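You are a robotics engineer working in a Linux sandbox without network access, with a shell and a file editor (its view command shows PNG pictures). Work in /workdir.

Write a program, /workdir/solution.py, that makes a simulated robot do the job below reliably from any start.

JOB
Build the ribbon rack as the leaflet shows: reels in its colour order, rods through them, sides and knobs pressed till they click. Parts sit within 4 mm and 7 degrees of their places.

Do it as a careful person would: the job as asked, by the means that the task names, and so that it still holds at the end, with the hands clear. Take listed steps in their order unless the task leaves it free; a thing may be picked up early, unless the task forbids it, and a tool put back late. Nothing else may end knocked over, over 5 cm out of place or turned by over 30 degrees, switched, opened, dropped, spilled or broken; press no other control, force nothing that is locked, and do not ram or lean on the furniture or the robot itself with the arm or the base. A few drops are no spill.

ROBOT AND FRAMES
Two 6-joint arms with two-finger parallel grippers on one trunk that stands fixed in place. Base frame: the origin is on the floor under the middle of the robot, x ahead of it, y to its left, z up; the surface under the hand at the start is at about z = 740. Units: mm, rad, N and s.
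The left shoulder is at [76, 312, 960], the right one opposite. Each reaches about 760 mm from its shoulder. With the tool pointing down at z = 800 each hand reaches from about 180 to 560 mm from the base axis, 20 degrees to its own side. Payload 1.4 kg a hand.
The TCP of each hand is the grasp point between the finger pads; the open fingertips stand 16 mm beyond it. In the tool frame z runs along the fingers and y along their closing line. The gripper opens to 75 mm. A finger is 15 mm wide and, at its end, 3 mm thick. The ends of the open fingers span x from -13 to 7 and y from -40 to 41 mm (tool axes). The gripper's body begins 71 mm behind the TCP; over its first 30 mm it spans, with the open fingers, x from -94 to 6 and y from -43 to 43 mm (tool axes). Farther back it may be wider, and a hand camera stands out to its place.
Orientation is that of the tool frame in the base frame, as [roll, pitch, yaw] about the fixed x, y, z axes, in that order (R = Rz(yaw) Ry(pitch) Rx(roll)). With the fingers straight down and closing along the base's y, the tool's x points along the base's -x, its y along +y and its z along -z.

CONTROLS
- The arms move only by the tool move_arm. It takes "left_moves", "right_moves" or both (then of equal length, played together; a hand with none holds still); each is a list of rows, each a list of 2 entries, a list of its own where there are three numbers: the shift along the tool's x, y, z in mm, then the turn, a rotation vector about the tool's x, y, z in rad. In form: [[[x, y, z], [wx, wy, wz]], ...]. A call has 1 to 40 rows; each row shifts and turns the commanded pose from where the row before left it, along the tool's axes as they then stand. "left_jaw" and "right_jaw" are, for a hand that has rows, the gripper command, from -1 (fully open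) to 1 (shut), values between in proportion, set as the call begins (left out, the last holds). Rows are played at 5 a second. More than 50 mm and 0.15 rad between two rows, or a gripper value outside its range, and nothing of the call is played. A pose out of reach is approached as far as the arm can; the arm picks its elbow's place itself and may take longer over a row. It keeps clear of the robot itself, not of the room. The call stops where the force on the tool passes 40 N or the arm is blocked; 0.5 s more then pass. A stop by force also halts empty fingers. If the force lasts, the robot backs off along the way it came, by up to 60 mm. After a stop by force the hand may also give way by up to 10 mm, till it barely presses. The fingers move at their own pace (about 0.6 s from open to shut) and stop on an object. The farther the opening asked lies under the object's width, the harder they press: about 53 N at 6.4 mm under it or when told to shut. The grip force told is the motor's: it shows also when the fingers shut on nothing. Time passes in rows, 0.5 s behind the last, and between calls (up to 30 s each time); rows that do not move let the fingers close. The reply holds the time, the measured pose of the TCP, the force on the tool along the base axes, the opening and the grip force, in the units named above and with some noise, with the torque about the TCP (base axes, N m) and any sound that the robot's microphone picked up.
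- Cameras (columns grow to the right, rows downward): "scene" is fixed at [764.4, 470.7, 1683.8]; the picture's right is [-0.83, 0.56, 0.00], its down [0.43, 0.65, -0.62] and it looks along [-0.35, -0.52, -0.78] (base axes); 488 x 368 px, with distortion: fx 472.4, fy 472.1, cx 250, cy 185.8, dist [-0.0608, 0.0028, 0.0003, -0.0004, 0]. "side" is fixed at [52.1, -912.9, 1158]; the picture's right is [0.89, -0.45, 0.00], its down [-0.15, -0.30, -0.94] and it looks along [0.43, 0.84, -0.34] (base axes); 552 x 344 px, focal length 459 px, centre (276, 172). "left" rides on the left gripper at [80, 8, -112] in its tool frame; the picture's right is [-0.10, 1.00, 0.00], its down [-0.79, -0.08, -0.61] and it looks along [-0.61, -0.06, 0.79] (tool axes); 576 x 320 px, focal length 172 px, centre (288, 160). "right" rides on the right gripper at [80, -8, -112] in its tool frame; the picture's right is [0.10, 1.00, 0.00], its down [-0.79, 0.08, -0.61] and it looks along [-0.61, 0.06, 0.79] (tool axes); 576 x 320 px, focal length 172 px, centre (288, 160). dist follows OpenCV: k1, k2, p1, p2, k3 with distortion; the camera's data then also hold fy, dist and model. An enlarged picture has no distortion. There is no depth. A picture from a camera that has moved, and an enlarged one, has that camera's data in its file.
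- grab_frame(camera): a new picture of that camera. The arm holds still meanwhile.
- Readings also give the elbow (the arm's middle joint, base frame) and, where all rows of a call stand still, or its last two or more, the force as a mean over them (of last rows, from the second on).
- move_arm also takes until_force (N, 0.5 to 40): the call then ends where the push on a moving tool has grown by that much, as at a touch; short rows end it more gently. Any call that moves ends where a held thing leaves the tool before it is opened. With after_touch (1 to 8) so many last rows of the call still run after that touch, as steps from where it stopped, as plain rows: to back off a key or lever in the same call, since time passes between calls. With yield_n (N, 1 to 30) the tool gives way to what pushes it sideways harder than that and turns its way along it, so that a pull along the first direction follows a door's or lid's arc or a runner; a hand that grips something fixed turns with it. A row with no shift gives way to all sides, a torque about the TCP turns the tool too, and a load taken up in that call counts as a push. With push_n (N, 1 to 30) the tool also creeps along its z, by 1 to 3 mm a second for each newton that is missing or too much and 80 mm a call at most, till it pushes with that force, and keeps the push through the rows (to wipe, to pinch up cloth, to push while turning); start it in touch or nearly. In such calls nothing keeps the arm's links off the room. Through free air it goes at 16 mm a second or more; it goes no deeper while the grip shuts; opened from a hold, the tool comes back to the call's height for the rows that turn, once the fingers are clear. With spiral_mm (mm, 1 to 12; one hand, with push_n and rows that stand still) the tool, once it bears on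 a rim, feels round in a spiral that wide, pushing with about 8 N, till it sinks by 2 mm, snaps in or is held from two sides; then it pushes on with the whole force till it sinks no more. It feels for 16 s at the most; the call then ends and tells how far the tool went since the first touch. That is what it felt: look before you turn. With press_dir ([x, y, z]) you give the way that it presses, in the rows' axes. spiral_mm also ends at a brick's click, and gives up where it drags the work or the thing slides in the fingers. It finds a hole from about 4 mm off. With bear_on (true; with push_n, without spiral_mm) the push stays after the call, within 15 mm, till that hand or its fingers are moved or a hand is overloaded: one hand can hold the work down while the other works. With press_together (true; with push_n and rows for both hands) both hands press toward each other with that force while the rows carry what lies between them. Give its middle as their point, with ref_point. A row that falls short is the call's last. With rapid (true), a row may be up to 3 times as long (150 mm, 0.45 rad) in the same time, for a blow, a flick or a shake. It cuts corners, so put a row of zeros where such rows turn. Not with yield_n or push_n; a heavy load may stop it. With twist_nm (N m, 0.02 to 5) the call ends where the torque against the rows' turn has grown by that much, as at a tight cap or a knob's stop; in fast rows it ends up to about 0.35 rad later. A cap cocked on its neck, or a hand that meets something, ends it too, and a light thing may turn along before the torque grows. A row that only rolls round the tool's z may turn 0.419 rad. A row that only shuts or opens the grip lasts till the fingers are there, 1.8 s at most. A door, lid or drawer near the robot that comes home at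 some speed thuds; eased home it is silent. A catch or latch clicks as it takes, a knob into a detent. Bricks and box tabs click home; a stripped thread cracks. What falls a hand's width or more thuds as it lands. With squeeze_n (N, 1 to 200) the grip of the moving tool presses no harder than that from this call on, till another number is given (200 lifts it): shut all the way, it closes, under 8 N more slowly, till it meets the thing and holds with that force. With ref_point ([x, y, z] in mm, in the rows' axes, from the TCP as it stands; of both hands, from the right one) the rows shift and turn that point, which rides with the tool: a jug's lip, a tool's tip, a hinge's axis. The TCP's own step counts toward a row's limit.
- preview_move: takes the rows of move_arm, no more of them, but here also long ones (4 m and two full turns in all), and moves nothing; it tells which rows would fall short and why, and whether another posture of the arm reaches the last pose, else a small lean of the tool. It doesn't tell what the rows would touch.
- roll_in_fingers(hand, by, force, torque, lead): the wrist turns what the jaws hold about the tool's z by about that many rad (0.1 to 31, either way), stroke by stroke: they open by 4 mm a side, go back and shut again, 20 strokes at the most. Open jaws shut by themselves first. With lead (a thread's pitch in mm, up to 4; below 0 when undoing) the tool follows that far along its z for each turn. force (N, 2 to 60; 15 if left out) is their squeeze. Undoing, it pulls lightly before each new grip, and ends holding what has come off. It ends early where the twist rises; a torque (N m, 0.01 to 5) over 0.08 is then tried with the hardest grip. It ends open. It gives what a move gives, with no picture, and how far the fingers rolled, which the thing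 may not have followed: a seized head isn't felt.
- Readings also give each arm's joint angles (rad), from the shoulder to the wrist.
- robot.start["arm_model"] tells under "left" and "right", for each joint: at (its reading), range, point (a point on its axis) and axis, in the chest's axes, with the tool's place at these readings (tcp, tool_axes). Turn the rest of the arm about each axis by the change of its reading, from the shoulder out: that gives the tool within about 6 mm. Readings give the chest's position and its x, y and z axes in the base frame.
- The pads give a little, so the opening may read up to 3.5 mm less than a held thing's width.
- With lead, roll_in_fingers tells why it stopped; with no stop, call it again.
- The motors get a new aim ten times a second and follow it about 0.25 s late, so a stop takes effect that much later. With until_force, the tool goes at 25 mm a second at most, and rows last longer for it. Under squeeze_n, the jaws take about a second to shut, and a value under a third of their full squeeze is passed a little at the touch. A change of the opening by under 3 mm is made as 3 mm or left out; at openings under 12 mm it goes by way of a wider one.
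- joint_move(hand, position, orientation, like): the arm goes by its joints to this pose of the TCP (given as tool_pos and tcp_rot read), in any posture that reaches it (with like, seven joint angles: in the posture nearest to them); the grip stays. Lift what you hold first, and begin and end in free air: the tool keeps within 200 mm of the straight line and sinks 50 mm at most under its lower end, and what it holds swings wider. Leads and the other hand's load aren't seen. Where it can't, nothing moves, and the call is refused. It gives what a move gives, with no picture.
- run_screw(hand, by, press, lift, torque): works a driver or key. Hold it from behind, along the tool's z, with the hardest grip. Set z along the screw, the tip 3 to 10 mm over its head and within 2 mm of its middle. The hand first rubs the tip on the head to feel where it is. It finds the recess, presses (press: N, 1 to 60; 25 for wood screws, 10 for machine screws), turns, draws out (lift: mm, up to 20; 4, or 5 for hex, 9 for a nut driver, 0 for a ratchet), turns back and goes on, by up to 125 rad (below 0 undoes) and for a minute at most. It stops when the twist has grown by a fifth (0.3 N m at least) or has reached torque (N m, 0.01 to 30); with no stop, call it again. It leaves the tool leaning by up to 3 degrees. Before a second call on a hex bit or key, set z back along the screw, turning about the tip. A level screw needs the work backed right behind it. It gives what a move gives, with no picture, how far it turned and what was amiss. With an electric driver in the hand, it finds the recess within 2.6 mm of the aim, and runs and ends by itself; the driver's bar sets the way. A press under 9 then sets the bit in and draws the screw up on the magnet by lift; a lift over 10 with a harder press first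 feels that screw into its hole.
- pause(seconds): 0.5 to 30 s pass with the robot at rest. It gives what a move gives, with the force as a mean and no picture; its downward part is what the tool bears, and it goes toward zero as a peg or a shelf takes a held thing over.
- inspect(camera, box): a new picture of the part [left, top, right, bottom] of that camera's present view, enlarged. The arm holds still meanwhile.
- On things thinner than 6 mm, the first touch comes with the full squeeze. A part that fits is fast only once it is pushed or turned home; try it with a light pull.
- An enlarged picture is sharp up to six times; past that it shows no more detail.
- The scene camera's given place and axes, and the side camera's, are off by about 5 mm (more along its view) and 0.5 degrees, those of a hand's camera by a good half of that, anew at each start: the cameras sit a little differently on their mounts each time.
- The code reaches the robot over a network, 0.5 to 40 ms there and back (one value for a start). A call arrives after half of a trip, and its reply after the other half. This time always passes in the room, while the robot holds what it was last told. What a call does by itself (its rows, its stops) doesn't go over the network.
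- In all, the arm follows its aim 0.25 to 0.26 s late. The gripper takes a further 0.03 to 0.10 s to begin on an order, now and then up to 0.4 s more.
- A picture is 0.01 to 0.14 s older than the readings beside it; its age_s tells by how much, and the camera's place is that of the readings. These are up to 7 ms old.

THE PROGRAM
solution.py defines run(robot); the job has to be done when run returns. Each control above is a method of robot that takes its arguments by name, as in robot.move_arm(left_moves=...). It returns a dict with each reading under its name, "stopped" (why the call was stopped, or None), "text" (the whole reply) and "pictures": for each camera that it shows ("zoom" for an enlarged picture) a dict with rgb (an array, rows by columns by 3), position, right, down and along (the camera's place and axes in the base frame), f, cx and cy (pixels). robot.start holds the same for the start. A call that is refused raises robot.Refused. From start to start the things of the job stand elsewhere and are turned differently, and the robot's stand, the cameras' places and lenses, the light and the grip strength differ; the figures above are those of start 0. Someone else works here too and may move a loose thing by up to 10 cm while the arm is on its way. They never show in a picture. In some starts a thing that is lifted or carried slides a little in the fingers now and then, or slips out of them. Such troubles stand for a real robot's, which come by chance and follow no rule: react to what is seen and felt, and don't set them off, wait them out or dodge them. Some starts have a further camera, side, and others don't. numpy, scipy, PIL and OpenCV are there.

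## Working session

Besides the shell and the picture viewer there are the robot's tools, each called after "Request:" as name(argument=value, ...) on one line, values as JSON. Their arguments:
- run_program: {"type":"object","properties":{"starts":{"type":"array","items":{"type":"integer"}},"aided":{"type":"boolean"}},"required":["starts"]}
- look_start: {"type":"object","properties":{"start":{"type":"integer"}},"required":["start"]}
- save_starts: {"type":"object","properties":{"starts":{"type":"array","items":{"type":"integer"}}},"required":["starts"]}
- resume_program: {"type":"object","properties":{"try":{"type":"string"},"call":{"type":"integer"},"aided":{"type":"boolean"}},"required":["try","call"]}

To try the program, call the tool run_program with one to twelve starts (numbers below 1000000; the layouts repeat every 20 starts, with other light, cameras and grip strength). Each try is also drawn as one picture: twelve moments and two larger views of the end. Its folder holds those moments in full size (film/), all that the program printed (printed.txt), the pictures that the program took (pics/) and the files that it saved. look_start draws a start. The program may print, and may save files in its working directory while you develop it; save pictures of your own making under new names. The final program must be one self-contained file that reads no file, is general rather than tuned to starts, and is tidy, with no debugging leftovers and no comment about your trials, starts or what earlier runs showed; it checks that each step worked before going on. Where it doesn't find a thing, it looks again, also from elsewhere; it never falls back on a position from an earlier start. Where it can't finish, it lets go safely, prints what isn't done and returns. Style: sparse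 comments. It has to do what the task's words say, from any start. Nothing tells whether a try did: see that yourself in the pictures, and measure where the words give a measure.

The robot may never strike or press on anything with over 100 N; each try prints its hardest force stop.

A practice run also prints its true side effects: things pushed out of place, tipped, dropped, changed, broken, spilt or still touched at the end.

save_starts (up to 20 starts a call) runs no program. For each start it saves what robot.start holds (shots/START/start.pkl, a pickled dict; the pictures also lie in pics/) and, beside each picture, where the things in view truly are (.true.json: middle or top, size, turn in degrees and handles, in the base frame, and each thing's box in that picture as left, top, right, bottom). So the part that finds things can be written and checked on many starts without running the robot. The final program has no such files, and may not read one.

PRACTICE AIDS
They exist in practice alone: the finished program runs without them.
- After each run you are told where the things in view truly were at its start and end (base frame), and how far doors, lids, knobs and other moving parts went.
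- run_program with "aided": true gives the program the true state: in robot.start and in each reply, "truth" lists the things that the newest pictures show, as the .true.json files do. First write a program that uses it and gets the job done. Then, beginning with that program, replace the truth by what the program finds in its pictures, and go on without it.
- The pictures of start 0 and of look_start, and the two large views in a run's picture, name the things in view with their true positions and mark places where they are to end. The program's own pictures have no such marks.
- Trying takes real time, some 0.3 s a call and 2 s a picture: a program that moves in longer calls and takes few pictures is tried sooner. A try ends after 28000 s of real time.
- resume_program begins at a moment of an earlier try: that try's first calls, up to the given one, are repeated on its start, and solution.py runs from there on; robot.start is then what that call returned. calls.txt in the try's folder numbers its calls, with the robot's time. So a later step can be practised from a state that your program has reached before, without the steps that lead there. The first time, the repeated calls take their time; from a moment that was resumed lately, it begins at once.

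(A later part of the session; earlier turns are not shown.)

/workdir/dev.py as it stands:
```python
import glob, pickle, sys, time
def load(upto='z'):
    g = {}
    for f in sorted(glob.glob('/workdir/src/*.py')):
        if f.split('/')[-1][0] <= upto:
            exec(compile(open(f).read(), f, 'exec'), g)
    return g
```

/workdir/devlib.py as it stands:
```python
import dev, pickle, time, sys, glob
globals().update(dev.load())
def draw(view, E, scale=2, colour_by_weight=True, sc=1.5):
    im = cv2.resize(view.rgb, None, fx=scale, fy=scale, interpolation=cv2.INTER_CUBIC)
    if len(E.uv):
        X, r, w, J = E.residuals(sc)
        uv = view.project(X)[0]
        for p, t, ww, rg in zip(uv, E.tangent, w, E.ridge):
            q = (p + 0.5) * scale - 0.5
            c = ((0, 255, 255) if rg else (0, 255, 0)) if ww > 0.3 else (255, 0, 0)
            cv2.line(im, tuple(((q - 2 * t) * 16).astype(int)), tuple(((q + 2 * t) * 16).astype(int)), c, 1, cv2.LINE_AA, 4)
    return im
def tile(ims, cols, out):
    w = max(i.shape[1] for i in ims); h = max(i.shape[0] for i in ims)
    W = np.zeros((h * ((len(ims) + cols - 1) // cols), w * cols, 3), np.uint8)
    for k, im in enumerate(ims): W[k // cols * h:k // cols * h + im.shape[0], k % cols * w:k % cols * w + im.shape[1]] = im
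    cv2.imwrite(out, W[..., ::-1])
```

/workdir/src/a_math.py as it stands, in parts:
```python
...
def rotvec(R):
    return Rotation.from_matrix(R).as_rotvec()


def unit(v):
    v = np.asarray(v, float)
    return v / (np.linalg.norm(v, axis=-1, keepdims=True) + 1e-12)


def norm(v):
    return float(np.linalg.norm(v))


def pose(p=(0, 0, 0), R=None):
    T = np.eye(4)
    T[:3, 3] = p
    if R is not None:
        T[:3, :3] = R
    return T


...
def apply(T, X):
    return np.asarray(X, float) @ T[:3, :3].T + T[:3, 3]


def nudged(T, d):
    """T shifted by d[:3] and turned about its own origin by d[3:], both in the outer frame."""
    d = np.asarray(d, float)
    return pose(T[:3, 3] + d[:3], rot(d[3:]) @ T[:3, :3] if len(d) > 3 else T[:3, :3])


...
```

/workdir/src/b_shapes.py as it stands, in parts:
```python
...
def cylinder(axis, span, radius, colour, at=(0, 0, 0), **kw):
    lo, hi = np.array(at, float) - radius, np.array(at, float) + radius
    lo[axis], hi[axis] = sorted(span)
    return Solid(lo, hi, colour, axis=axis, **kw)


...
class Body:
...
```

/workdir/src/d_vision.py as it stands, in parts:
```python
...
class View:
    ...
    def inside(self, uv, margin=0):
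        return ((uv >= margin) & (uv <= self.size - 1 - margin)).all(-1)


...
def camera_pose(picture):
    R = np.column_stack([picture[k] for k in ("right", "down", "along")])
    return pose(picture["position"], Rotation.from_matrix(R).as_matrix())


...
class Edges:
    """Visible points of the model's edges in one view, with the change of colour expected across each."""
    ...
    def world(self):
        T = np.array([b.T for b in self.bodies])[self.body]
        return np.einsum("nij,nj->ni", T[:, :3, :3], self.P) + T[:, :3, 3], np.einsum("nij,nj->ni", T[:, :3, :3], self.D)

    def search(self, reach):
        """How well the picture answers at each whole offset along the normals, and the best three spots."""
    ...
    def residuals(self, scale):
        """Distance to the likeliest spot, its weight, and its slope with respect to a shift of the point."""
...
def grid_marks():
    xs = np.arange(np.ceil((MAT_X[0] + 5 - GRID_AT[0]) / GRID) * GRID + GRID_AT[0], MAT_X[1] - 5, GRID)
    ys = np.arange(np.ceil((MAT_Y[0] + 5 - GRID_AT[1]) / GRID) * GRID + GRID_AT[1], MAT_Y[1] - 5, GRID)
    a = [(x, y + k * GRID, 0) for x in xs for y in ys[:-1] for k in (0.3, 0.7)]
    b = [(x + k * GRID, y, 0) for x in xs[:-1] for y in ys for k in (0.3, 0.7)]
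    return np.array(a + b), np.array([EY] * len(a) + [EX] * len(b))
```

```bash
cd /workdir; cat > src/c_kit.py <<'EOF'
# The kit's drawing. Its frame lies on the mat, under the middle of the rack; the label faces -x.
MAT, TABLE, BLOCK = (122, 140, 162), (196, 165, 108), (186, 158, 112)
WALNUT, OAK, WHITE, BORE = (112, 76, 52), (200, 146, 84), (215, 212, 205), (95, 92, 88)
SHADOW, PLASTIC = (45, 30, 20), (38, 38, 38)
RIBBON = dict(red=(200, 45, 45), orange=(235, 130, 40), yellow=(230, 200, 50), green=(65, 155, 70),
              teal=(45, 170, 165), blue=(50, 95, 195), purple=(125, 70, 180), pink=(230, 130, 180))
MAT_X, MAT_Y, GRID = (-115, 185), (-430, 430), 20
DECK, ROW, PITCH, SIDE_Y, AXLE, SIDE_TOP = 18.0, 45.0, 26.45, 61.1, 45.2, 89.6
CRADLES = dict(red=(115, -165), blue=(115, -235), purple=(-45, -165), green=(-45, -235),
               teal=(115, 165), yellow=(115, 235), orange=(-45, 165), pink=(-45, 235))
STORE_X = 35


def mat_solids():
    s = [box(MAT_X, MAT_Y, (-10, 0), MAT), box((-3000, 3000), (-3000, 3000), (-40, -10), TABLE, edges=False)]
    for x, y in CRADLES.values():
        s += [box((x + k * 16.7, x + k * 24.7), (y - 10.7, y + 10.7), (0, 7.1), BLOCK) for k in (-1, 1)]
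    for g in (-1, 1):
        s.append(box((131, 159), (g * 36, g * 44), (0, 7.7), BLOCK))
        for k in (-1, 1):
            s.append(box((STORE_X + k * 9, STORE_X + k * 14), (g * 190, g * 210), (0, 3.7), BLOCK))
            s.append(box((STORE_X - 35, STORE_X + 35), (g * 375 + k * 6.6, g * 375 + k * 11.6), (0, 11.7), BLOCK))
            s += [box((x - 4, x + 4), (g * 305 + k * 5.7, g * 305 + k * 10.5), (0, 18.8), BLOCK) for x in (-15, 85)]
    return s


def base_solids():
    s = [box((-91.7, 84.7), (-84.7, 84.7), (0, DECK - 0.1), WALNUT),
         box((-89, -73.7), (-40, 40), (DECK - 1, DECK + 0.2), (235, 232, 220))]
    for g in (-1, 1):
        x = g * ROW
        s.append(box((-40.6, 40.6), (g * 54.8, g * 67.4), (DECK - 1, DECK + 0.05), SHADOW))
        s += [box((x + k * 19.8, x + k * 24.9), (-54.3, 54.3), (DECK, DECK + 7.9), WALNUT) for k in (-1, 1)]
        s += [box((x - 19.8, x + 19.8), (k * PITCH - 1.5, k * PITCH + 1.5), (DECK, DECK + 7.9), WALNUT) for k in range(-2, 3)]
    return s


def reel_solids(colour):
    return [cylinder(1, (-10.7, -9.5), 27, WHITE), cylinder(1, (9.5, 10.7), 27, WHITE),
            cylinder(1, (-9.5, 9.5), 26.6, colour), cylinder(1, (-10.75, 10.75), 23, colour),
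            cylinder(1, (-10.8, 10.8), 10.5, WHITE), cylinder(1, (-10.85, 10.85), 7.8, BORE)]


def side_solids():
    """Origin at the middle of the shoulder that comes to lie on the deck."""
    top = SIDE_TOP - DECK
    holes = [cylinder(1, (-5.9, 5.9), 5.7, (90, 60, 32), at=(g * ROW, 0, AXLE - DECK)) for g in (-1, 1)]
    return [box((-71.7, 71.7), (-5.85, 5.85), (0, top - 0.2), OAK), box((-40, 40), (-5.85, 5.85), (-12.3, 0), OAK),
            cylinder(2, (top - 0.2, top + 10.4), 4, OAK)] + holes


def rod_solids():
    """Origin under the head; the tip points along -y."""
    return [cylinder(1, (0.8, 14.6), 10.9, OAK), cylinder(1, (-144, 0.8), 4.95, OAK), cylinder(1, (-148, -144), 3, OAK, edges=False)]


def knob_solids():
    """The hole opens toward +y."""
    return [cylinder(1, (-8.2, 9.9), 10.9, WALNUT), cylinder(1, (9, 9.95), 5, SHADOW)]


def rail_solids():
    holes = [cylinder(2, (-5.8, 5.8), 4.65, SHADOW, at=(0, g * SIDE_Y, 0)) for g in (-1, 1)]
    return [box((-10.75, 10.75), (-75.7, 75.7), (-5.75, 5.75), WALNUT)] + holes


def kit_bodies():
    """Every part where the kit stores it."""
    bodies = [Body("mat", mat_solids(), pose()), Body("base", base_solids(), pose()),
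              Body("rail", rail_solids(), pose((145, 0, 14)))]
    bodies += [Body(c, reel_solids(RIBBON[c]), pose((x, y, 27)), "reel") for c, (x, y) in CRADLES.items()]
    for word, g in (("left", 1), ("right", -1)):
        bodies += [Body(word + " side", side_solids(), pose((STORE_X, g * 375, 12.5)), "side"),
                   Body(word + " rod", rod_solids(), pose((STORE_X - 66, g * 305, 19), rot(EZ * np.pi / 2)), "rod"),
                   Body(word + " knob", knob_solids(), pose((STORE_X, g * 200, 10.8)), "knob")]
    return {b.name: b for b in bodies}
EOF
python3 - <<'EOF'
import re
p='/workdir/src/d_vision.py'; s=open(p).read()
a=s.index("    xs = np.arange(np.ceil"); b=s.index("    a = [(x, y + k")
s=s[:a]+"    xs, ys = (np.arange(lo + GRID, hi, GRID) for lo, hi in (MAT_X, MAT_Y))\n"+s[b:]
open(p,'w').write(s)
EOF
cat > src/e_chain.py <<'EOF'
class Chain:
    """An arm's kinematics in the base frame."""

    def __init__(self, model, chest):
        self.used = [i for i, a in enumerate(model["axis"]) if norm(a) > 0.5]
        self.at, self.range = (np.array(model[k], float)[self.used] for k in ("at", "range"))
        self.axis = unit(np.array(model["axis"], float)[self.used] @ chest[:3, :3].T)
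        self.point = apply(chest, np.array(model["point"], float)[self.used])
        R = Rotation.from_matrix(np.array(model["tool_axes"], float).T).as_matrix()
        self.tool = chest @ pose(model["tcp"], R)

    def forward(self, q):
        """The tool's pose, its Jacobian and the joints' places."""
        R, p = np.eye(3), np.zeros(3)
        axes, points = np.zeros((6, 3)), np.zeros((6, 3))
        for i in range(6):
            axes[i], points[i] = R @ self.axis[i], R @ self.point[i] + p
            R = R @ rot(self.axis[i] * (q[i] - self.at[i]))
            p = points[i] - R @ self.point[i]
        T = pose(p, R) @ self.tool
        return T, np.vstack([np.cross(axes, T[:3, 3] - points).T, axes.T]), points

    def inverse(self, T, q):
        """Joint angles for T, from the posture q on; None if it is out of reach."""
        scale = np.array([1, 1, 1, 250, 250, 250.0])
        for _ in range(30):
            now, J, _ = self.forward(q)
            e, J = gap(now, T) * scale, J * scale[:, None]
            if norm(e) < 0.3:
                return q
            step = np.linalg.solve(J.T @ J + (20 + norm(e)) * np.eye(6), J.T @ e)
            moved = np.clip(q + step * min(1, 0.6 / np.abs(step).max()), self.range[:, 0], self.range[:, 1])
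            if np.abs(moved - q).max() < 2e-4:
                break
            q = moved
        return None
EOF
cat > build.py <<'EOF'
import sys, glob
upto = sys.argv[1]; extra = sys.argv[2:]
parts = [open(f).read().strip('\n') for f in sorted(glob.glob('/workdir/src/*.py')) if f.split('/')[-1][0] <= upto]
parts += [open(f).read().strip('\n') for f in extra]
open('/workdir/solution.py', 'w').write('\n\n\n'.join(parts) + '\n')
EOF
cat > x1.py <<'EOF'
import pickle
DOWN = np.diag([-1., 1, -1])
def rp(r, h): return pose(r[h + "_tool_pos"], Rotation.from_euler("xyz", r[h + "_tcp_rot"]).as_matrix())
def run(robot):
    log = []
    b = np.array([x for x in robot.start["truth"] if x["name"] == "rack base"][0]["centre"])
    K = pose((b[0] + 4, b[1], 750))
    cmd = {h: rp(robot.start, h) for h in ("left", "right")}
    def strip(r): return {k: v for k, v in r.items() if k not in ("truth",)}
    def go(h, T, tag, pic=True, n=None, **kw):
        d = gap(cmd[h], T); n = n or int(max(norm(d[:3]) / 30, norm(d[3:]) / 0.1)) + 1
        rows = []; A = cmd[h]
        for i in range(1, n + 1):
            Bp = nudged(cmd[h], d * i / n); D = inv(A) @ Bp; A = Bp
            rows.append([D[:3, 3].tolist(), rotvec(D[:3, :3]).tolist()])
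        r = robot.move_arm(**{h + "_moves": rows}, **kw); cmd[h] = T
        g = robot.grab_frame(camera=h) if pic else None
        log.append((tag, h, T, strip(r), g and strip(g)))
        return r
    def P(p, yaw=0, tx=0, ty=0): return K @ pose(p, rot(EX * np.radians(tx)) @ rot(EY * np.radians(ty)) @ rot(EZ * np.radians(yaw)) @ DOWN)
    h = "right"
    for a in [((-40, -250, 180),), ((-40, -200, 120),), ((0, -100, 120),), ((0, -100, 120), 60), ((0, -100, 120), 90), ((0, 0, 120), 90), ((45, 0, 120), 90, 0, -20), ((45, 0, 120), 90, 20, -20),
              ((100, -165, 120), 90), ((100, -165, 120), 0, 0, -20), ((35, -305, 140), -45), ((35, -305, 140), -90), ((35, -200, 140), 0), ((0, 0, 140), 0), ((-45, 0, 90), 90)]:
        r = go(h, P(*a), "big")
    print(r["text"]); print(log[-1][4]["text"]); print(r.keys(), log[-1][4].keys())
    for d in [(0, 0, 0), (0, .5, 0), (0, .5, 0), (0, 1, 0), (0, 2, 0), (0, 2, 0), (0, -1, 0), (0, -1, 0), (0, -2, 0), (0, -2, 0), (0, -2, 0), (1, 0, 0), (2, 0, 0), (2, 0, 0), (-2, 0, 0), (-2, 0, 0), (-2, 0, 0), (0, 0, 2), (0, 0, 2), (0, 0, 2), (0, 0, -2), (0, 0, -2), (0, 0, -2)]:
        go(h, nudged(cmd[h], d), "small")
    go(h, P((-60, -300, 200)), "big")
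    h = "left"
    for a in [((-60, 330, 180),), ((-45, 235, 120),), ((-45, 235, 120), -90), ((100, 200, 120), -90, -20), ((0, 100, 120), -90, -25), ((0, 20, 120), -90, -35), ((0, 100, 140), 0, 0, -20), ((35, 375, 160), 0), ((35, 305, 160), 0, 0, -25)]:
        go(h, P(*a), "big")
    pickle.dump((strip(robot.start), K, log), open("x1.pkl", "wb"))
EOF
python3 build.py e x1.py
```

```text
(no output)
```

Request:
run_program(starts=[1,8], aided=true)

```text
start 1: the program ran to its end; ended at 71 s after 96 calls; force stops 0; side effects: none; picture: runs/005_start1/film.png
truly, at the start (base frame, mm): rod middle [433.0, 165.0, 769.0], turned -90.0 degrees; rod middle [433.0, -445.0, 769.0], turned -90.0 degrees; red ribbon reel middle [513.0, -305.0, 777.0], turned 180.0 degrees; orange ribbon reel middle [353.0, 25.0, 777.0], turned 180.0 degrees; yellow ribbon reel middle [513.0, 95.0, 777.0], turned 180.0 degrees; green ribbon reel middle [353.0, -375.0, 777.0], turned 180.0 degrees; teal ribbon reel middle [513.0, 25.0, 777.0], turned 180.0 degrees; blue ribbon reel middle [513.0, -375.0, 777.0], turned 180.0 degrees; purple ribbon reel middle [353.0, -305.0, 777.0], turned 180.0 degrees; pink ribbon reel middle [353.0, 95.0, 777.0], turned 180.0 degrees; top rail middle [543.0, -140.0, 764.0], turned -90.0 degrees; rack side middle [433.0, 235.0, 798.0], turned -90.0 degrees; rod knob middle [433.0, 60.0, 761.0], turned 0.0 degrees; rack side middle [433.0, -515.0, 798.0], turned -90.0 degrees; rod knob middle [433.0, -340.0, 761.0], turned 0.0 degrees; rack base middle [394.0, -140.0, 763.0], turned -90.0 degrees
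truly, at the end (base frame, mm): rod middle [433.0, 165.0, 769.0], turned -90.0 degrees; rod middle [433.0, -445.0, 769.0], turned -90.0 degrees; red ribbon reel middle [513.0, -305.0, 777.0], turned 180.0 degrees; orange ribbon reel middle [353.0, 25.0, 777.0], turned 180.0 degrees; yellow ribbon reel middle [513.0, 95.0, 777.0], turned 180.0 degrees; green ribbon reel middle [353.0, -375.0, 777.0], turned 180.0 degrees; teal ribbon reel middle [513.0, 25.0, 777.0], turned 180.0 degrees; blue ribbon reel middle [513.0, -375.0, 777.0], turned 180.0 degrees; purple ribbon reel middle [353.0, -305.0, 777.0], turned 180.0 degrees; pink ribbon reel middle [353.0, 95.0, 777.0], turned 180.0 degrees; top rail middle [543.0, -140.0, 764.0], turned -90.0 degrees; rack side middle [433.0, 235.0, 798.0], turned -90.0 degrees; rod knob middle [433.0, 60.0, 761.0], turned 0.0 degrees; rack side middle [433.0, -515.0, 798.0], turned -90.0 degrees; rod knob middle [433.0, -340.0, 761.0], turned 0.0 degrees; rack base middle [394.0, -140.0, 763.0], turned -90.0 degrees
t: 32.0
left_tool_pos: [298.0, 155.7, 992.5]
left_tcp_rot: [3.136, 0.014, 3.126]
left_wrist_force: [-0.2, 0.0, 0.7]
left_moment: [0.02, -0.02, 0.01]
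left_opening: 75.0
left_grip_force: 0.0
left_joint angles: [0.482, 0.162, 0.0, 1.597, 1.372, 1.583, 0.464]
left_elbow: [116.0, 270.9, 1220.2]
right_tool_pos: [348.1, -142.7, 834.4]
right_tcp_rot: [3.103, -0.01, -1.604]
right_wrist_force: [7.8, 3.8, -1.5]
right_moment: [-0.02, 0.14, -0.1]
right_opening: 75.0
right_grip_force: 0.1
right_joint angles: [0.6, 0.473, 0.0, 1.838, 0.869, 1.557, -0.937]
right_elbow: [176.1, -221.0, 1195.1]
right joints allow a turn about the tool's z of: [3.142, -1.047]
chest position: [-0.1, 0.0, 960.1]
chest axes: [[1.0, 0.0, 0.0], [0.0, 1.0, 0.0], [0.0, 0.0, 1.0]]
taken
dict_keys(['stopped', 'text', 't', 'left_tool_pos', 'left_tcp_rot', 'left_wrist_force', 'left_moment', 'left_opening', 'left_grip_force', 'left_joint angles', 'left_elbow', 'right_tool_pos', 'right_tcp_rot', 'right_wrist_force', 'right_moment', 'right_opening', 'right_grip_force', 'right_joint angles', 'right_elbow', "right joints allow a turn about the tool's z of", 'chest position', 'chest axes', 'truth', 'pictures']) dict_keys(['stopped', 'text', 'taken', 'pictures'])

start 8: the program ran to its end; ended at 71 s after 96 calls; force stops 0; side effects: none; picture: runs/005_start8/film.png
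truly, at the start (base frame, mm): rod middle [483.0, 165.0, 769.0], turned -90.0 degrees; rod middle [483.0, -445.0, 769.0], turned -90.0 degrees; red ribbon reel middle [563.0, -305.0, 777.0], turned 180.0 degrees; orange ribbon reel middle [403.0, 25.0, 777.0], turned 180.0 degrees; yellow ribbon reel middle [563.0, 95.0, 777.0], turned 180.0 degrees; green ribbon reel middle [403.0, -375.0, 777.0], turned 180.0 degrees; teal ribbon reel middle [563.0, 25.0, 777.0], turned 180.0 degrees; blue ribbon reel middle [563.0, -375.0, 777.0], turned 180.0 degrees; purple ribbon reel middle [403.0, -305.0, 777.0], turned 180.0 degrees; pink ribbon reel middle [403.0, 95.0, 777.0], turned 180.0 degrees; top rail middle [593.0, -140.0, 764.0], turned -90.0 degrees; rack side middle [483.0, 235.0, 798.0], turned -90.0 degrees; rod knob middle [483.0, 60.0, 761.0], turned 0.0 degrees; rack side middle [483.0, -515.0, 798.0], turned -90.0 degrees; rod knob middle [483.0, -340.0, 761.0], turned 0.0 degrees; rack base middle [444.0, -140.0, 763.0], turned -90.0 degrees
truly, at the end (base frame, mm): rod middle [483.0, 165.0, 769.0], turned -90.0 degrees; rod middle [483.0, -445.0, 769.0], turned -90.0 degrees; red ribbon reel middle [563.0, -305.0, 777.0], turned 180.0 degrees; orange ribbon reel middle [403.0, 25.0, 777.0], turned 180.0 degrees; yellow ribbon reel middle [563.0, 95.0, 777.0], turned 180.0 degrees; green ribbon reel middle [403.0, -375.0, 777.0], turned 180.0 degrees; teal ribbon reel middle [563.0, 25.0, 777.0], turned 180.0 degrees; blue ribbon reel middle [563.0, -375.0, 777.0], turned 180.0 degrees; purple ribbon reel middle [403.0, -305.0, 777.0], turned 180.0 degrees; pink ribbon reel middle [403.0, 95.0, 777.0], turned 180.0 degrees; top rail middle [593.0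, -140.0, 764.0], turned -90.0 degrees; rack side middle [483.0, 235.0, 798.0], turned -90.0 degrees; rod knob middle [483.0, 60.0, 761.0], turned 0.0 degrees; rack side middle [483.0, -515.0, 798.0], turned -90.0 degrees; rod knob middle [483.0, -340.0, 761.0], turned 0.0 degrees; rack base middle [444.0, -140.0, 763.0], turned -90.0 degrees
t: 32.2
left_tool_pos: [300.2, 150.7, 999.0]
left_tcp_rot: [-3.129, 0.007, 3.131]
left_wrist_force: [-0.6, 1.2, -0.7]
left_moment: [0.01, 0.01, 0.01]
left_opening: 75.0
left_grip_force: 0.0
left_joint angles: [0.482, 0.178, 0.0, 1.555, 1.396, 1.564, 0.471]
left_elbow: [118.9, 269.0, 1220.1]
right_tool_pos: [398.5, -142.0, 831.8]
right_tcp_rot: [3.098, -0.014, -1.616]
right_wrist_force: [9.1, 4.7, -2.2]
right_moment: [0.01, 0.15, -0.11]
right_opening: 75.0
right_grip_force: 0.0
right_joint angles: [0.531, 0.632, 0.0, 1.595, 0.96, 1.559, -0.997]
right_elbow: [211.9, -210.9, 1172.9]
right joints allow a turn about the tool's z of: [3.142, -0.873]
chest position: [-0.0, 0.1, 959.8]
chest axes: [[1.0, 0.0, 0.0], [0.0, 1.0, 0.0], [0.0, 0.0, 1.0]]
taken
dict_keys(['stopped', 'text', 't', 'left_tool_pos', 'left_tcp_rot', 'left_wrist_force', 'left_moment', 'left_opening', 'left_grip_force', 'left_joint angles', 'left_elbow', 'right_tool_pos', 'right_tcp_rot', 'right_wrist_force', 'right_moment', 'right_opening', 'right_grip_force', 'right_joint angles', 'right_elbow', "right joints allow a turn about the tool's z of", 'chest position', 'chest axes', 'truth', 'pictures']) dict_keys(['stopped', 'text', 'taken', 'pictures'])
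```

```bash
cd /workdir; cat > src/d_vision2.py <<'EOF'
def spread(shift, turn, about=(0, 0, 0)):
    """Information matrix of a nudge that is known to `shift` mm and `turn` rad at the offset `about`."""
    A = np.eye(6)
    A[:3, 3:] = np.cross(about, np.eye(3))
    return A.T @ np.diag(1 / np.r_[np.broadcast_to(shift, 3), np.broadcast_to(turn, 3)] ** 2) @ A


def fit(views, bodies, wanted, free, stages, riding=()):
    """Move the eyes and bodies in `free` (thing -> information matrix) till the edges lie on the pictures' edges.

    Bodies in `riding` (body -> eye) are carried along with that eye. Returns the edges and the covariances.
    """
    things, riding = list(free), dict(riding)
    slot = {t: slice(6 * i, 6 * i + 6) for i, t in enumerate(things)}
    moved = np.zeros(6 * len(things))
    prior = np.zeros((len(moved), len(moved)))
    for t in things:
        prior[slot[t], slot[t]] = free[t]
    for reach, scales in stages:
        sets = [Edges(v, bodies, wanted) for v in views]
        for E in sets:
            E.search(reach)
        for scale in np.repeat(scales, 2):
            H, g = prior.copy(), -prior @ moved
            for E in sets:
                X, miss, weight, slope = E.residuals(scale)
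                A = np.zeros((len(X), len(moved)))

                def pull(thing, rows, sign):
                    if thing in slot:
                        A[rows, slot[thing]] += sign * np.hstack([slope[rows], np.cross(X[rows] - thing.T[:3, 3], slope[rows])])

                pull(E.view.eye, slice(None), -1)
                for b in np.unique(E.body):
                    pull(bodies[b], E.body == b, 1)
                    pull(riding.get(bodies[b]), E.body == b, 1)
                weight = weight / (1.5 * scale) ** 2
                H, g = H + (A.T * weight) @ A, g + (A.T * weight) @ miss
            step = np.linalg.solve(H, g)
            moved += step
            for t in sorted(things, key=lambda t: isinstance(t, Eye)):
                before, t.T = t.T, nudged(t.T, step[slot[t]])
                for body, eye in riding.items():
                    if eye is t:
                        body.T = t.T @ inv(before) @ body.T
    C = np.linalg.inv(H)
    return sets, {t: C[slot[t], slot[t]] for t in things}


def agreement(sets, bodies=None, scale=1.5):
    """The share of expected edge points that the pictures confirm, and their number."""
    hits = total = 0
    for E in sets:
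        rows = np.ones(len(E.uv), bool) if bodies is None else np.isin(E.body, [i for i, b in enumerate(E.bodies) if b in bodies])
        if rows.any():
            hits, total = hits + (E.residuals(scale)[2][rows] > 0.3).sum(), total + rows.sum()
    return hits / max(total, 1), int(total)


def scan(E, moves, blur=1.6, most=500):
    """Score of each rigid move (4 x 4, in the kit's frame) of the edge points."""
    rows = np.flatnonzero(~E.ridge)
    if not len(rows):
        return np.zeros(len(moves))
    rows = rows[np.linspace(0, len(rows) - 1, min(most, len(rows))).astype(int)]
    soft = cv2.GaussianBlur(E.view.tone, (0, 0), blur)
    slopes = np.stack(np.gradient(soft, axis=(1, 0)), -1).reshape(-1, 6) * 2.5 * blur
    size = np.linalg.norm(E.change[rows], axis=1)
    expect = (unit(E.change[rows])[:, :, None] * E.normal[rows][:, None]).reshape(-1, 6).astype(np.float32)
    X = np.c_[E.world()[0][rows], np.ones(len(rows))]
    scores = []
    for chunk in np.array_split(inv(E.view.eye.T) @ moves, len(moves) // 400 + 1):
        C = X @ chunk[:, :3].transpose(0, 2, 1)
        uv = np.rint(E.view.centre + E.view.f * C[..., :2] / np.maximum(C[..., 2:], 1)).astype(int)
        seen = E.view.inside(uv)
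        got = slopes[(uv[..., 1] * E.view.size[0] + uv[..., 0]) * seen]
        along = (got * expect).sum(-1)
        alike = np.clip(along / (np.linalg.norm(got, axis=-1) + 0.03), 0, 1)
        scores.append((np.clip(along / (0.1 + 0.3 * size), 0, 1) * alike ** 2 * seen).mean(1))
    return np.concatenate(scores)


def turns_about(point, vectors):
    moves = np.tile(np.eye(4), (len(vectors), 1, 1))
    moves[:, :3, :3] = Rotation.from_rotvec(vectors).as_matrix()
    moves[:, :3, 3] = point - moves[:, :3, :3] @ point
    return moves


def lattice(*axes):
    return np.stack(np.meshgrid(*axes, indexing="ij"), -1).reshape(-1, len(axes))


def peaks(scores, places, apart, count):
    chosen = []
    for i in np.argsort(-scores)[:2000]:
        if all(norm(places[i] - places[j]) > apart for j in chosen):
            chosen.append(i)
            if len(chosen) == count:
                break
    return chosen


WIDE = ((12, (7, 5, 3.5)), (6, (2.5, 1.7)), (4, (1.3, 1.0)))
NARROW = WIDE[1:]
EOF
cat > t4.py <<'EOF'
from devlib import *
np.set_printoptions(suppress=True, linewidth=200, precision=2)
def rp(r, h): return pose(r[h + "_tool_pos"], Rotation.from_euler("xyz", r[h + "_tcp_rot"]).as_matrix())
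bodies = kit_bodies(); B = list(bodies.values())
run = sys.argv[1]
start, K, log = pickle.load(open(f'runs/{run}/x1.pkl', 'rb'))
ims = []; out = []
for tag, h, T, r, g in log:
    t0 = time.time()
    p = g['pictures'][h]
    eye = Eye(inv(K) @ camera_pose(p)); v = View(p, eye); T0 = eye.T.copy()
    tool = inv(K) @ rp(r, h)
    E = Edges(v, B, B, grid=False)
    W = lattice(np.arange(-.14, .141, .014), np.arange(-.14, .141, .014), np.arange(-.1, .101, .025)) @ T0[:3, :3].T
    M = turns_about(T0[:3, 3], W); sc = scan(E, M)
    best = None
    for i in peaks(sc, W, .04, 2):
        eye.T = inv(M[i]) @ T0
        sets, C = fit([v], B, B, {eye: spread(15, .1)}, WIDE)
        a = agreement(sets)
        if best is None or a[0] > best[0][0]: best = (a, eye.T, sets, C[eye])
    a, eye.T, sets, C = best
    true = eye.T @ inv(T0) @ tool
    c = inv(K) @ T
    d1, d2 = gap(c, tool), gap(tool, true)
    print(tag[0], h[0], c[:3, 3].round(1), 'read-cmd', d1[:3].round(1), np.degrees(d1[3:]).round(1), 'true-read', d2[:3].round(1), np.degrees(d2[3:]).round(1), round(a[0], 2), np.sqrt(np.diag(C))[:3].max().round(1))
    out.append((tag, h, c, tool, true, r, inv(tool) @ T0, C))
    if tag == 'big': ims.append(draw(v, sets[0], 1))
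tile(ims[:15:2] + ims[16::2][:4], 3, 'v/a.png')
pickle.dump((start, K, out), open(f'runs/{run}/poses.pkl', 'wb'))
EOF
time python3 t4.py 005_start1
```

```text
b r [ -40. -250.  180.] read-cmd [-12.1  -1.1   2.6] [-0.2  1.5  0.9] true-read [-3.3 -0.5 -1.3] [-1.8  0.5  3.2] 0.79 0.9
b r [ -40. -200.  120.] read-cmd [-4.3 -5.2  9.5] [-0.4  0.4  0.7] true-read [-2.8 -0.9 -0.8] [-2.   0.5  3.1] 0.78 0.6
b r [   0. -100.  120.] read-cmd [ 2.5 -3.4  3.3] [-0.  -2.   1.1] true-read [ 0.2 -0.3 -1.9] [-2.3 -0.7  3. ] 0.78 0.4
b r [   0. -100.  120.] read-cmd [-0.5 -2.7 -5. ] [-0.5  1.  -2.4] true-read [ 0.6 -2.4 -1.1] [-2.2 -0.6  2.7] 0.64 0.7
b r [   0. -100.  120.] read-cmd [-3.4 -5.4 -5.2] [-0.8  1.8 -2.5] true-read [ 1.6 -3.3 -0.8] [-2.1 -0.7  2.7] 0.55 0.8
b r [  0.   0. 120.] read-cmd [ 3.9 -1.9  3.5] [ 0.9 -1.6  1.1] true-read [ 3.4 -2.3 -0.9] [-2.  -1.8  3.1] 0.63 0.9
b r [ 45.   0. 120.] read-cmd [ -7.4  -4.7 -11.5] [-0.5  3.7 -0.3] true-read [ 1.3 -2.7 -1.2] [-3.  -1.   2.3] 0.61 0.8
b r [ 45.   0. 120.] read-cmd [ -3.1  -4.6 -10.4] [-2.8  1.9 -0.9] true-read [ 0.5 -1.3 -2.8] [-3.3 -1.5  2. ] 0.73 0.6
b r [ 100. -165.  120.] read-cmd [7.2 5.8 5.4] [ 1.9 -2.9 -1.3] true-read [ 3.3  1.7 -0.5] [-1.9 -0.6  2.9] 0.52 0.9
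b r [ 100. -165.  120.] read-cmd [ -4.6   5.7 -10. ] [0.5 2.8 2.5] true-read [-2.4  3.9 -3.3] [-2.7  0.2  2.9] 0.83 0.5
b r [  35. -305.  140.] read-cmd [4.8 0.5 4.5] [-0.3 -2.3  1.5] true-read [ 0.6  5.  -2.4] [-1.6  0.5  3.3] 0.78 1.0
b r [  35. -305.  140.] read-cmd [-2.7  7.1 -8.2] [1.7 1.9 2.4] true-read [ 0.2  6.3 -3.8] [-0.7  1.1  3.6] 0.75 1.0
b r [  35. -200.  140.] read-cmd [-3.   2.2 -7.3] [ 0.9  1.8 -2.2] true-read [-1.7  1.  -2.4] [-1.8  0.3  2.7] 0.83 0.5
b r [  0.   0. 140.] read-cmd [-3.1  0.3  2.6] [0.9 0.3 1.3] true-read [-0.7 -0.1 -3. ] [-2.1 -0.9  3.2] 0.85 0.4
b r [-45.   0.  90.] read-cmd [-4.9 -2.7 -5.6] [-0.5  2.2 -1.9] true-read [ 2.7 -3.3 -1.9] [-2.  -1.4  2.8] 0.58 0.5
s r [-45.   0.  90.] read-cmd [-4.5 -2.7 -5.6] [-0.5  2.2 -1.4] true-read [ 2.9 -3.3 -1.7] [-2.  -1.4  2.9] 0.6 0.5
s r [-45.    0.5  90. ] read-cmd [-4.5 -3.2 -5.6] [-0.5  2.2 -1.3] true-read [ 2.8 -3.3 -1.7] [-2.  -1.4  2.9] 0.6 0.5
s r [-45.   1.  90.] read-cmd [-4.6 -3.6 -5.5] [-0.5  2.2 -1.3] true-read [ 2.9 -3.4 -1.7] [-2.  -1.4  2.9] 0.59 0.5
s r [-45.   2.  90.] read-cmd [-4.7 -4.4 -5.5] [-0.5  2.2 -1.3] true-read [ 3.1 -3.5 -1.7] [-2.  -1.4  2.9] 0.6 0.5
s r [-45.   4.  90.] read-cmd [-5.9 -4.1 -5.6] [-0.6  2.2 -0.9] true-read [ 3.  -3.3 -1.9] [-2.  -1.5  2.9] 0.6 0.5
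s r [-45.   6.  90.] read-cmd [-6.7 -4.8 -5.8] [-0.6  2.2 -0.7] true-read [ 3.  -3.5 -1.7] [-2.  -1.5  3. ] 0.61 0.5
s r [-45.   5.  90.] read-cmd [-6.6 -3.8 -5.8] [-0.6  2.2 -0.6] true-read [ 2.9 -3.4 -1.7] [-2.  -1.5  3. ] 0.61 0.5
s r [-45.   4.  90.] read-cmd [-6.5 -2.8 -5.7] [-0.6  2.2 -0.6] true-read [ 2.8 -3.2 -1.7] [-2.  -1.5  3. ] 0.61 0.5
s r [-45.   2.  90.] read-cmd [-6.  -1.4 -5.5] [-0.6  2.2 -0.7] true-read [ 2.6 -2.9 -1.9] [-2.  -1.5  3.1] 0.6 0.5
s r [-45.   0.  90.] read-cmd [-5.8 -0.3 -5.4] [-0.6  2.2 -0.8] true-read [ 2.1 -2.1 -1.7] [-2.  -1.5  3.1] 0.6 0.5
s r [-45.  -2.  90.] read-cmd [-5.5  1.3 -5.4] [-0.6  2.2 -0.8] true-read [ 1.9 -1.6 -1.7] [-2.  -1.5  3.2] 0.61 0.5
s r [-44.  -2.  90.] read-cmd [-6.4  1.2 -5.4] [-0.6  2.2 -0.7] true-read [ 1.8 -1.7 -1.6] [-2.  -1.5  3.3] 0.61 0.5
s r [-42.  -2.  90.] read-cmd [-8.2  1.4 -5.3] [-0.6  2.2 -0.6] true-read [ 1.8 -1.6 -1.7] [-2.  -1.5  3.2] 0.6 0.5
s r [-40.  -2.  90.] read-cmd [-10.    1.3  -5.3] [-0.6  2.2 -0.5] true-read [ 1.8 -1.6 -1.6] [-2.  -1.5  3.3] 0.61 0.5
s r [-42.  -2.  90.] read-cmd [-7.9  1.3 -5.2] [-0.6  2.2 -0.5] true-read [ 1.7 -1.6 -1.7] [-2.  -1.5  3.3] 0.61 0.5
s r [-44.  -2.  90.] read-cmd [-5.9  1.5 -5.1] [-0.6  2.1 -0.5] true-read [ 1.8 -1.8 -1.8] [-2.  -1.5  3.3] 0.61 0.5
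s r [-46.  -2.  90.] read-cmd [-3.9  1.5 -5. ] [-0.5  2.1 -0.5] true-read [ 1.9 -1.9 -1.8] [-2.  -1.4  3.2] 0.61 0.5
s r [-46.  -2.  92.] read-cmd [-4.   1.5 -6.7] [-0.5  2.1 -0.5] true-read [ 2.  -1.6 -1.9] [-2.1 -1.5  3.2] 0.61 0.5
s r [-46.  -2.  94.] read-cmd [-3.9  1.7 -7.8] [-0.5  2.  -0.5] true-read [ 2.1 -2.1 -2.2] [-2.  -1.5  3.2] 0.6 0.5
s r [-46.  -2.  96.] read-cmd [-3.9  1.9 -9.3] [-0.4  1.9 -0.5] true-read [ 2.1 -1.8 -2. ] [-1.9 -1.5  3.2] 0.61 0.5
s r [-46.  -2.  94.] read-cmd [-4.   2.3 -7.3] [-0.4  1.9 -0.4] true-read [ 2.3 -2.2 -1.9] [-1.9 -1.5  3.2] 0.62 0.5
s r [-46.  -2.  92.] read-cmd [-3.8  2.1 -5.3] [-0.4  1.9 -0.4] true-read [ 2.1 -2.  -1.8] [-2.  -1.5  3.2] 0.61 0.5
s r [-46.  -2.  90.] read-cmd [-3.8  2.1 -3.4] [-0.4  1.8 -0.4] true-read [ 2.  -2.1 -1.8] [-1.9 -1.5  3.2] 0.61 0.5
b r [ -60. -300.  200.] read-cmd [3.2 1.6 3.6] [-0.8 -1.7  1.4] true-read [-1.1  1.1 -1.6] [-1.8  0.3  3.3] 0.77 1.0
b l [-60. 330. 180.] read-cmd [-1.5 -0.7  9. ] [ 0.5 -0.3  1. ] true-read [1.5 7.  2.6] [1.8 6.4 1.4] 0.77 1.1
b l [-45. 235. 120.] read-cmd [-5.   7.7  5.9] [ 1.   0.8 -1.2] true-read [ 5.  16.2  1.3] [3.2 6.  1.3] 0.71 0.7
b l [-45. 235. 120.] read-cmd [-2.7  5.2 -8.9] [2.1 1.6 2.1] true-read [ 4.1 21.4 -2.3] [3.9 6.3 1.9] 0.51 0.7
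b l [100. 200. 120.] read-cmd [7.3 1.8 3.3] [ 0.6 -2.6  1.4] true-read [ -8.1  20.8 -16.9] [3.5 8.6 1.1] 0.63 0.6
b l [  0. 100. 120.] read-cmd [ -0.7   6.9 -14.7] [ 2.9  1.5 -1.1] true-read [  4.1   4.2 -11.3] [3.9 7.5 1.2] 0.28 0.7
b l [  0.  20. 120.] read-cmd [0.6 5.7 2. ] [ 1.4 -0.4 -0.3] true-read [  5.9   1.4 -16.4] [5.5 6.5 0.8] 0.41 0.8
b l [  0. 100. 140.] read-cmd [ 0.2 -6.4  5.7] [-1.5 -0.6 -2.5] true-read [  5.9  21.7 -12.4] [4.7 5.3 0.5] 0.82 0.4
b l [ 35. 375. 160.] read-cmd [4.2 0.8 3.4] [ 1.1 -2.   1.5] true-read [1.5 4.4 0.8] [0.4 6.  1.6] 0.81 0.9
b l [ 35. 305. 160.] read-cmd [ -9.9   0.5 -11. ] [ 0.4  4.1 -1.6] true-read [ -1.8  11.  -10.6] [1.5 7.  0.7] 0.76 0.6
real	0m19.501s
user	0m22.409s
sys	0m0.477s
```

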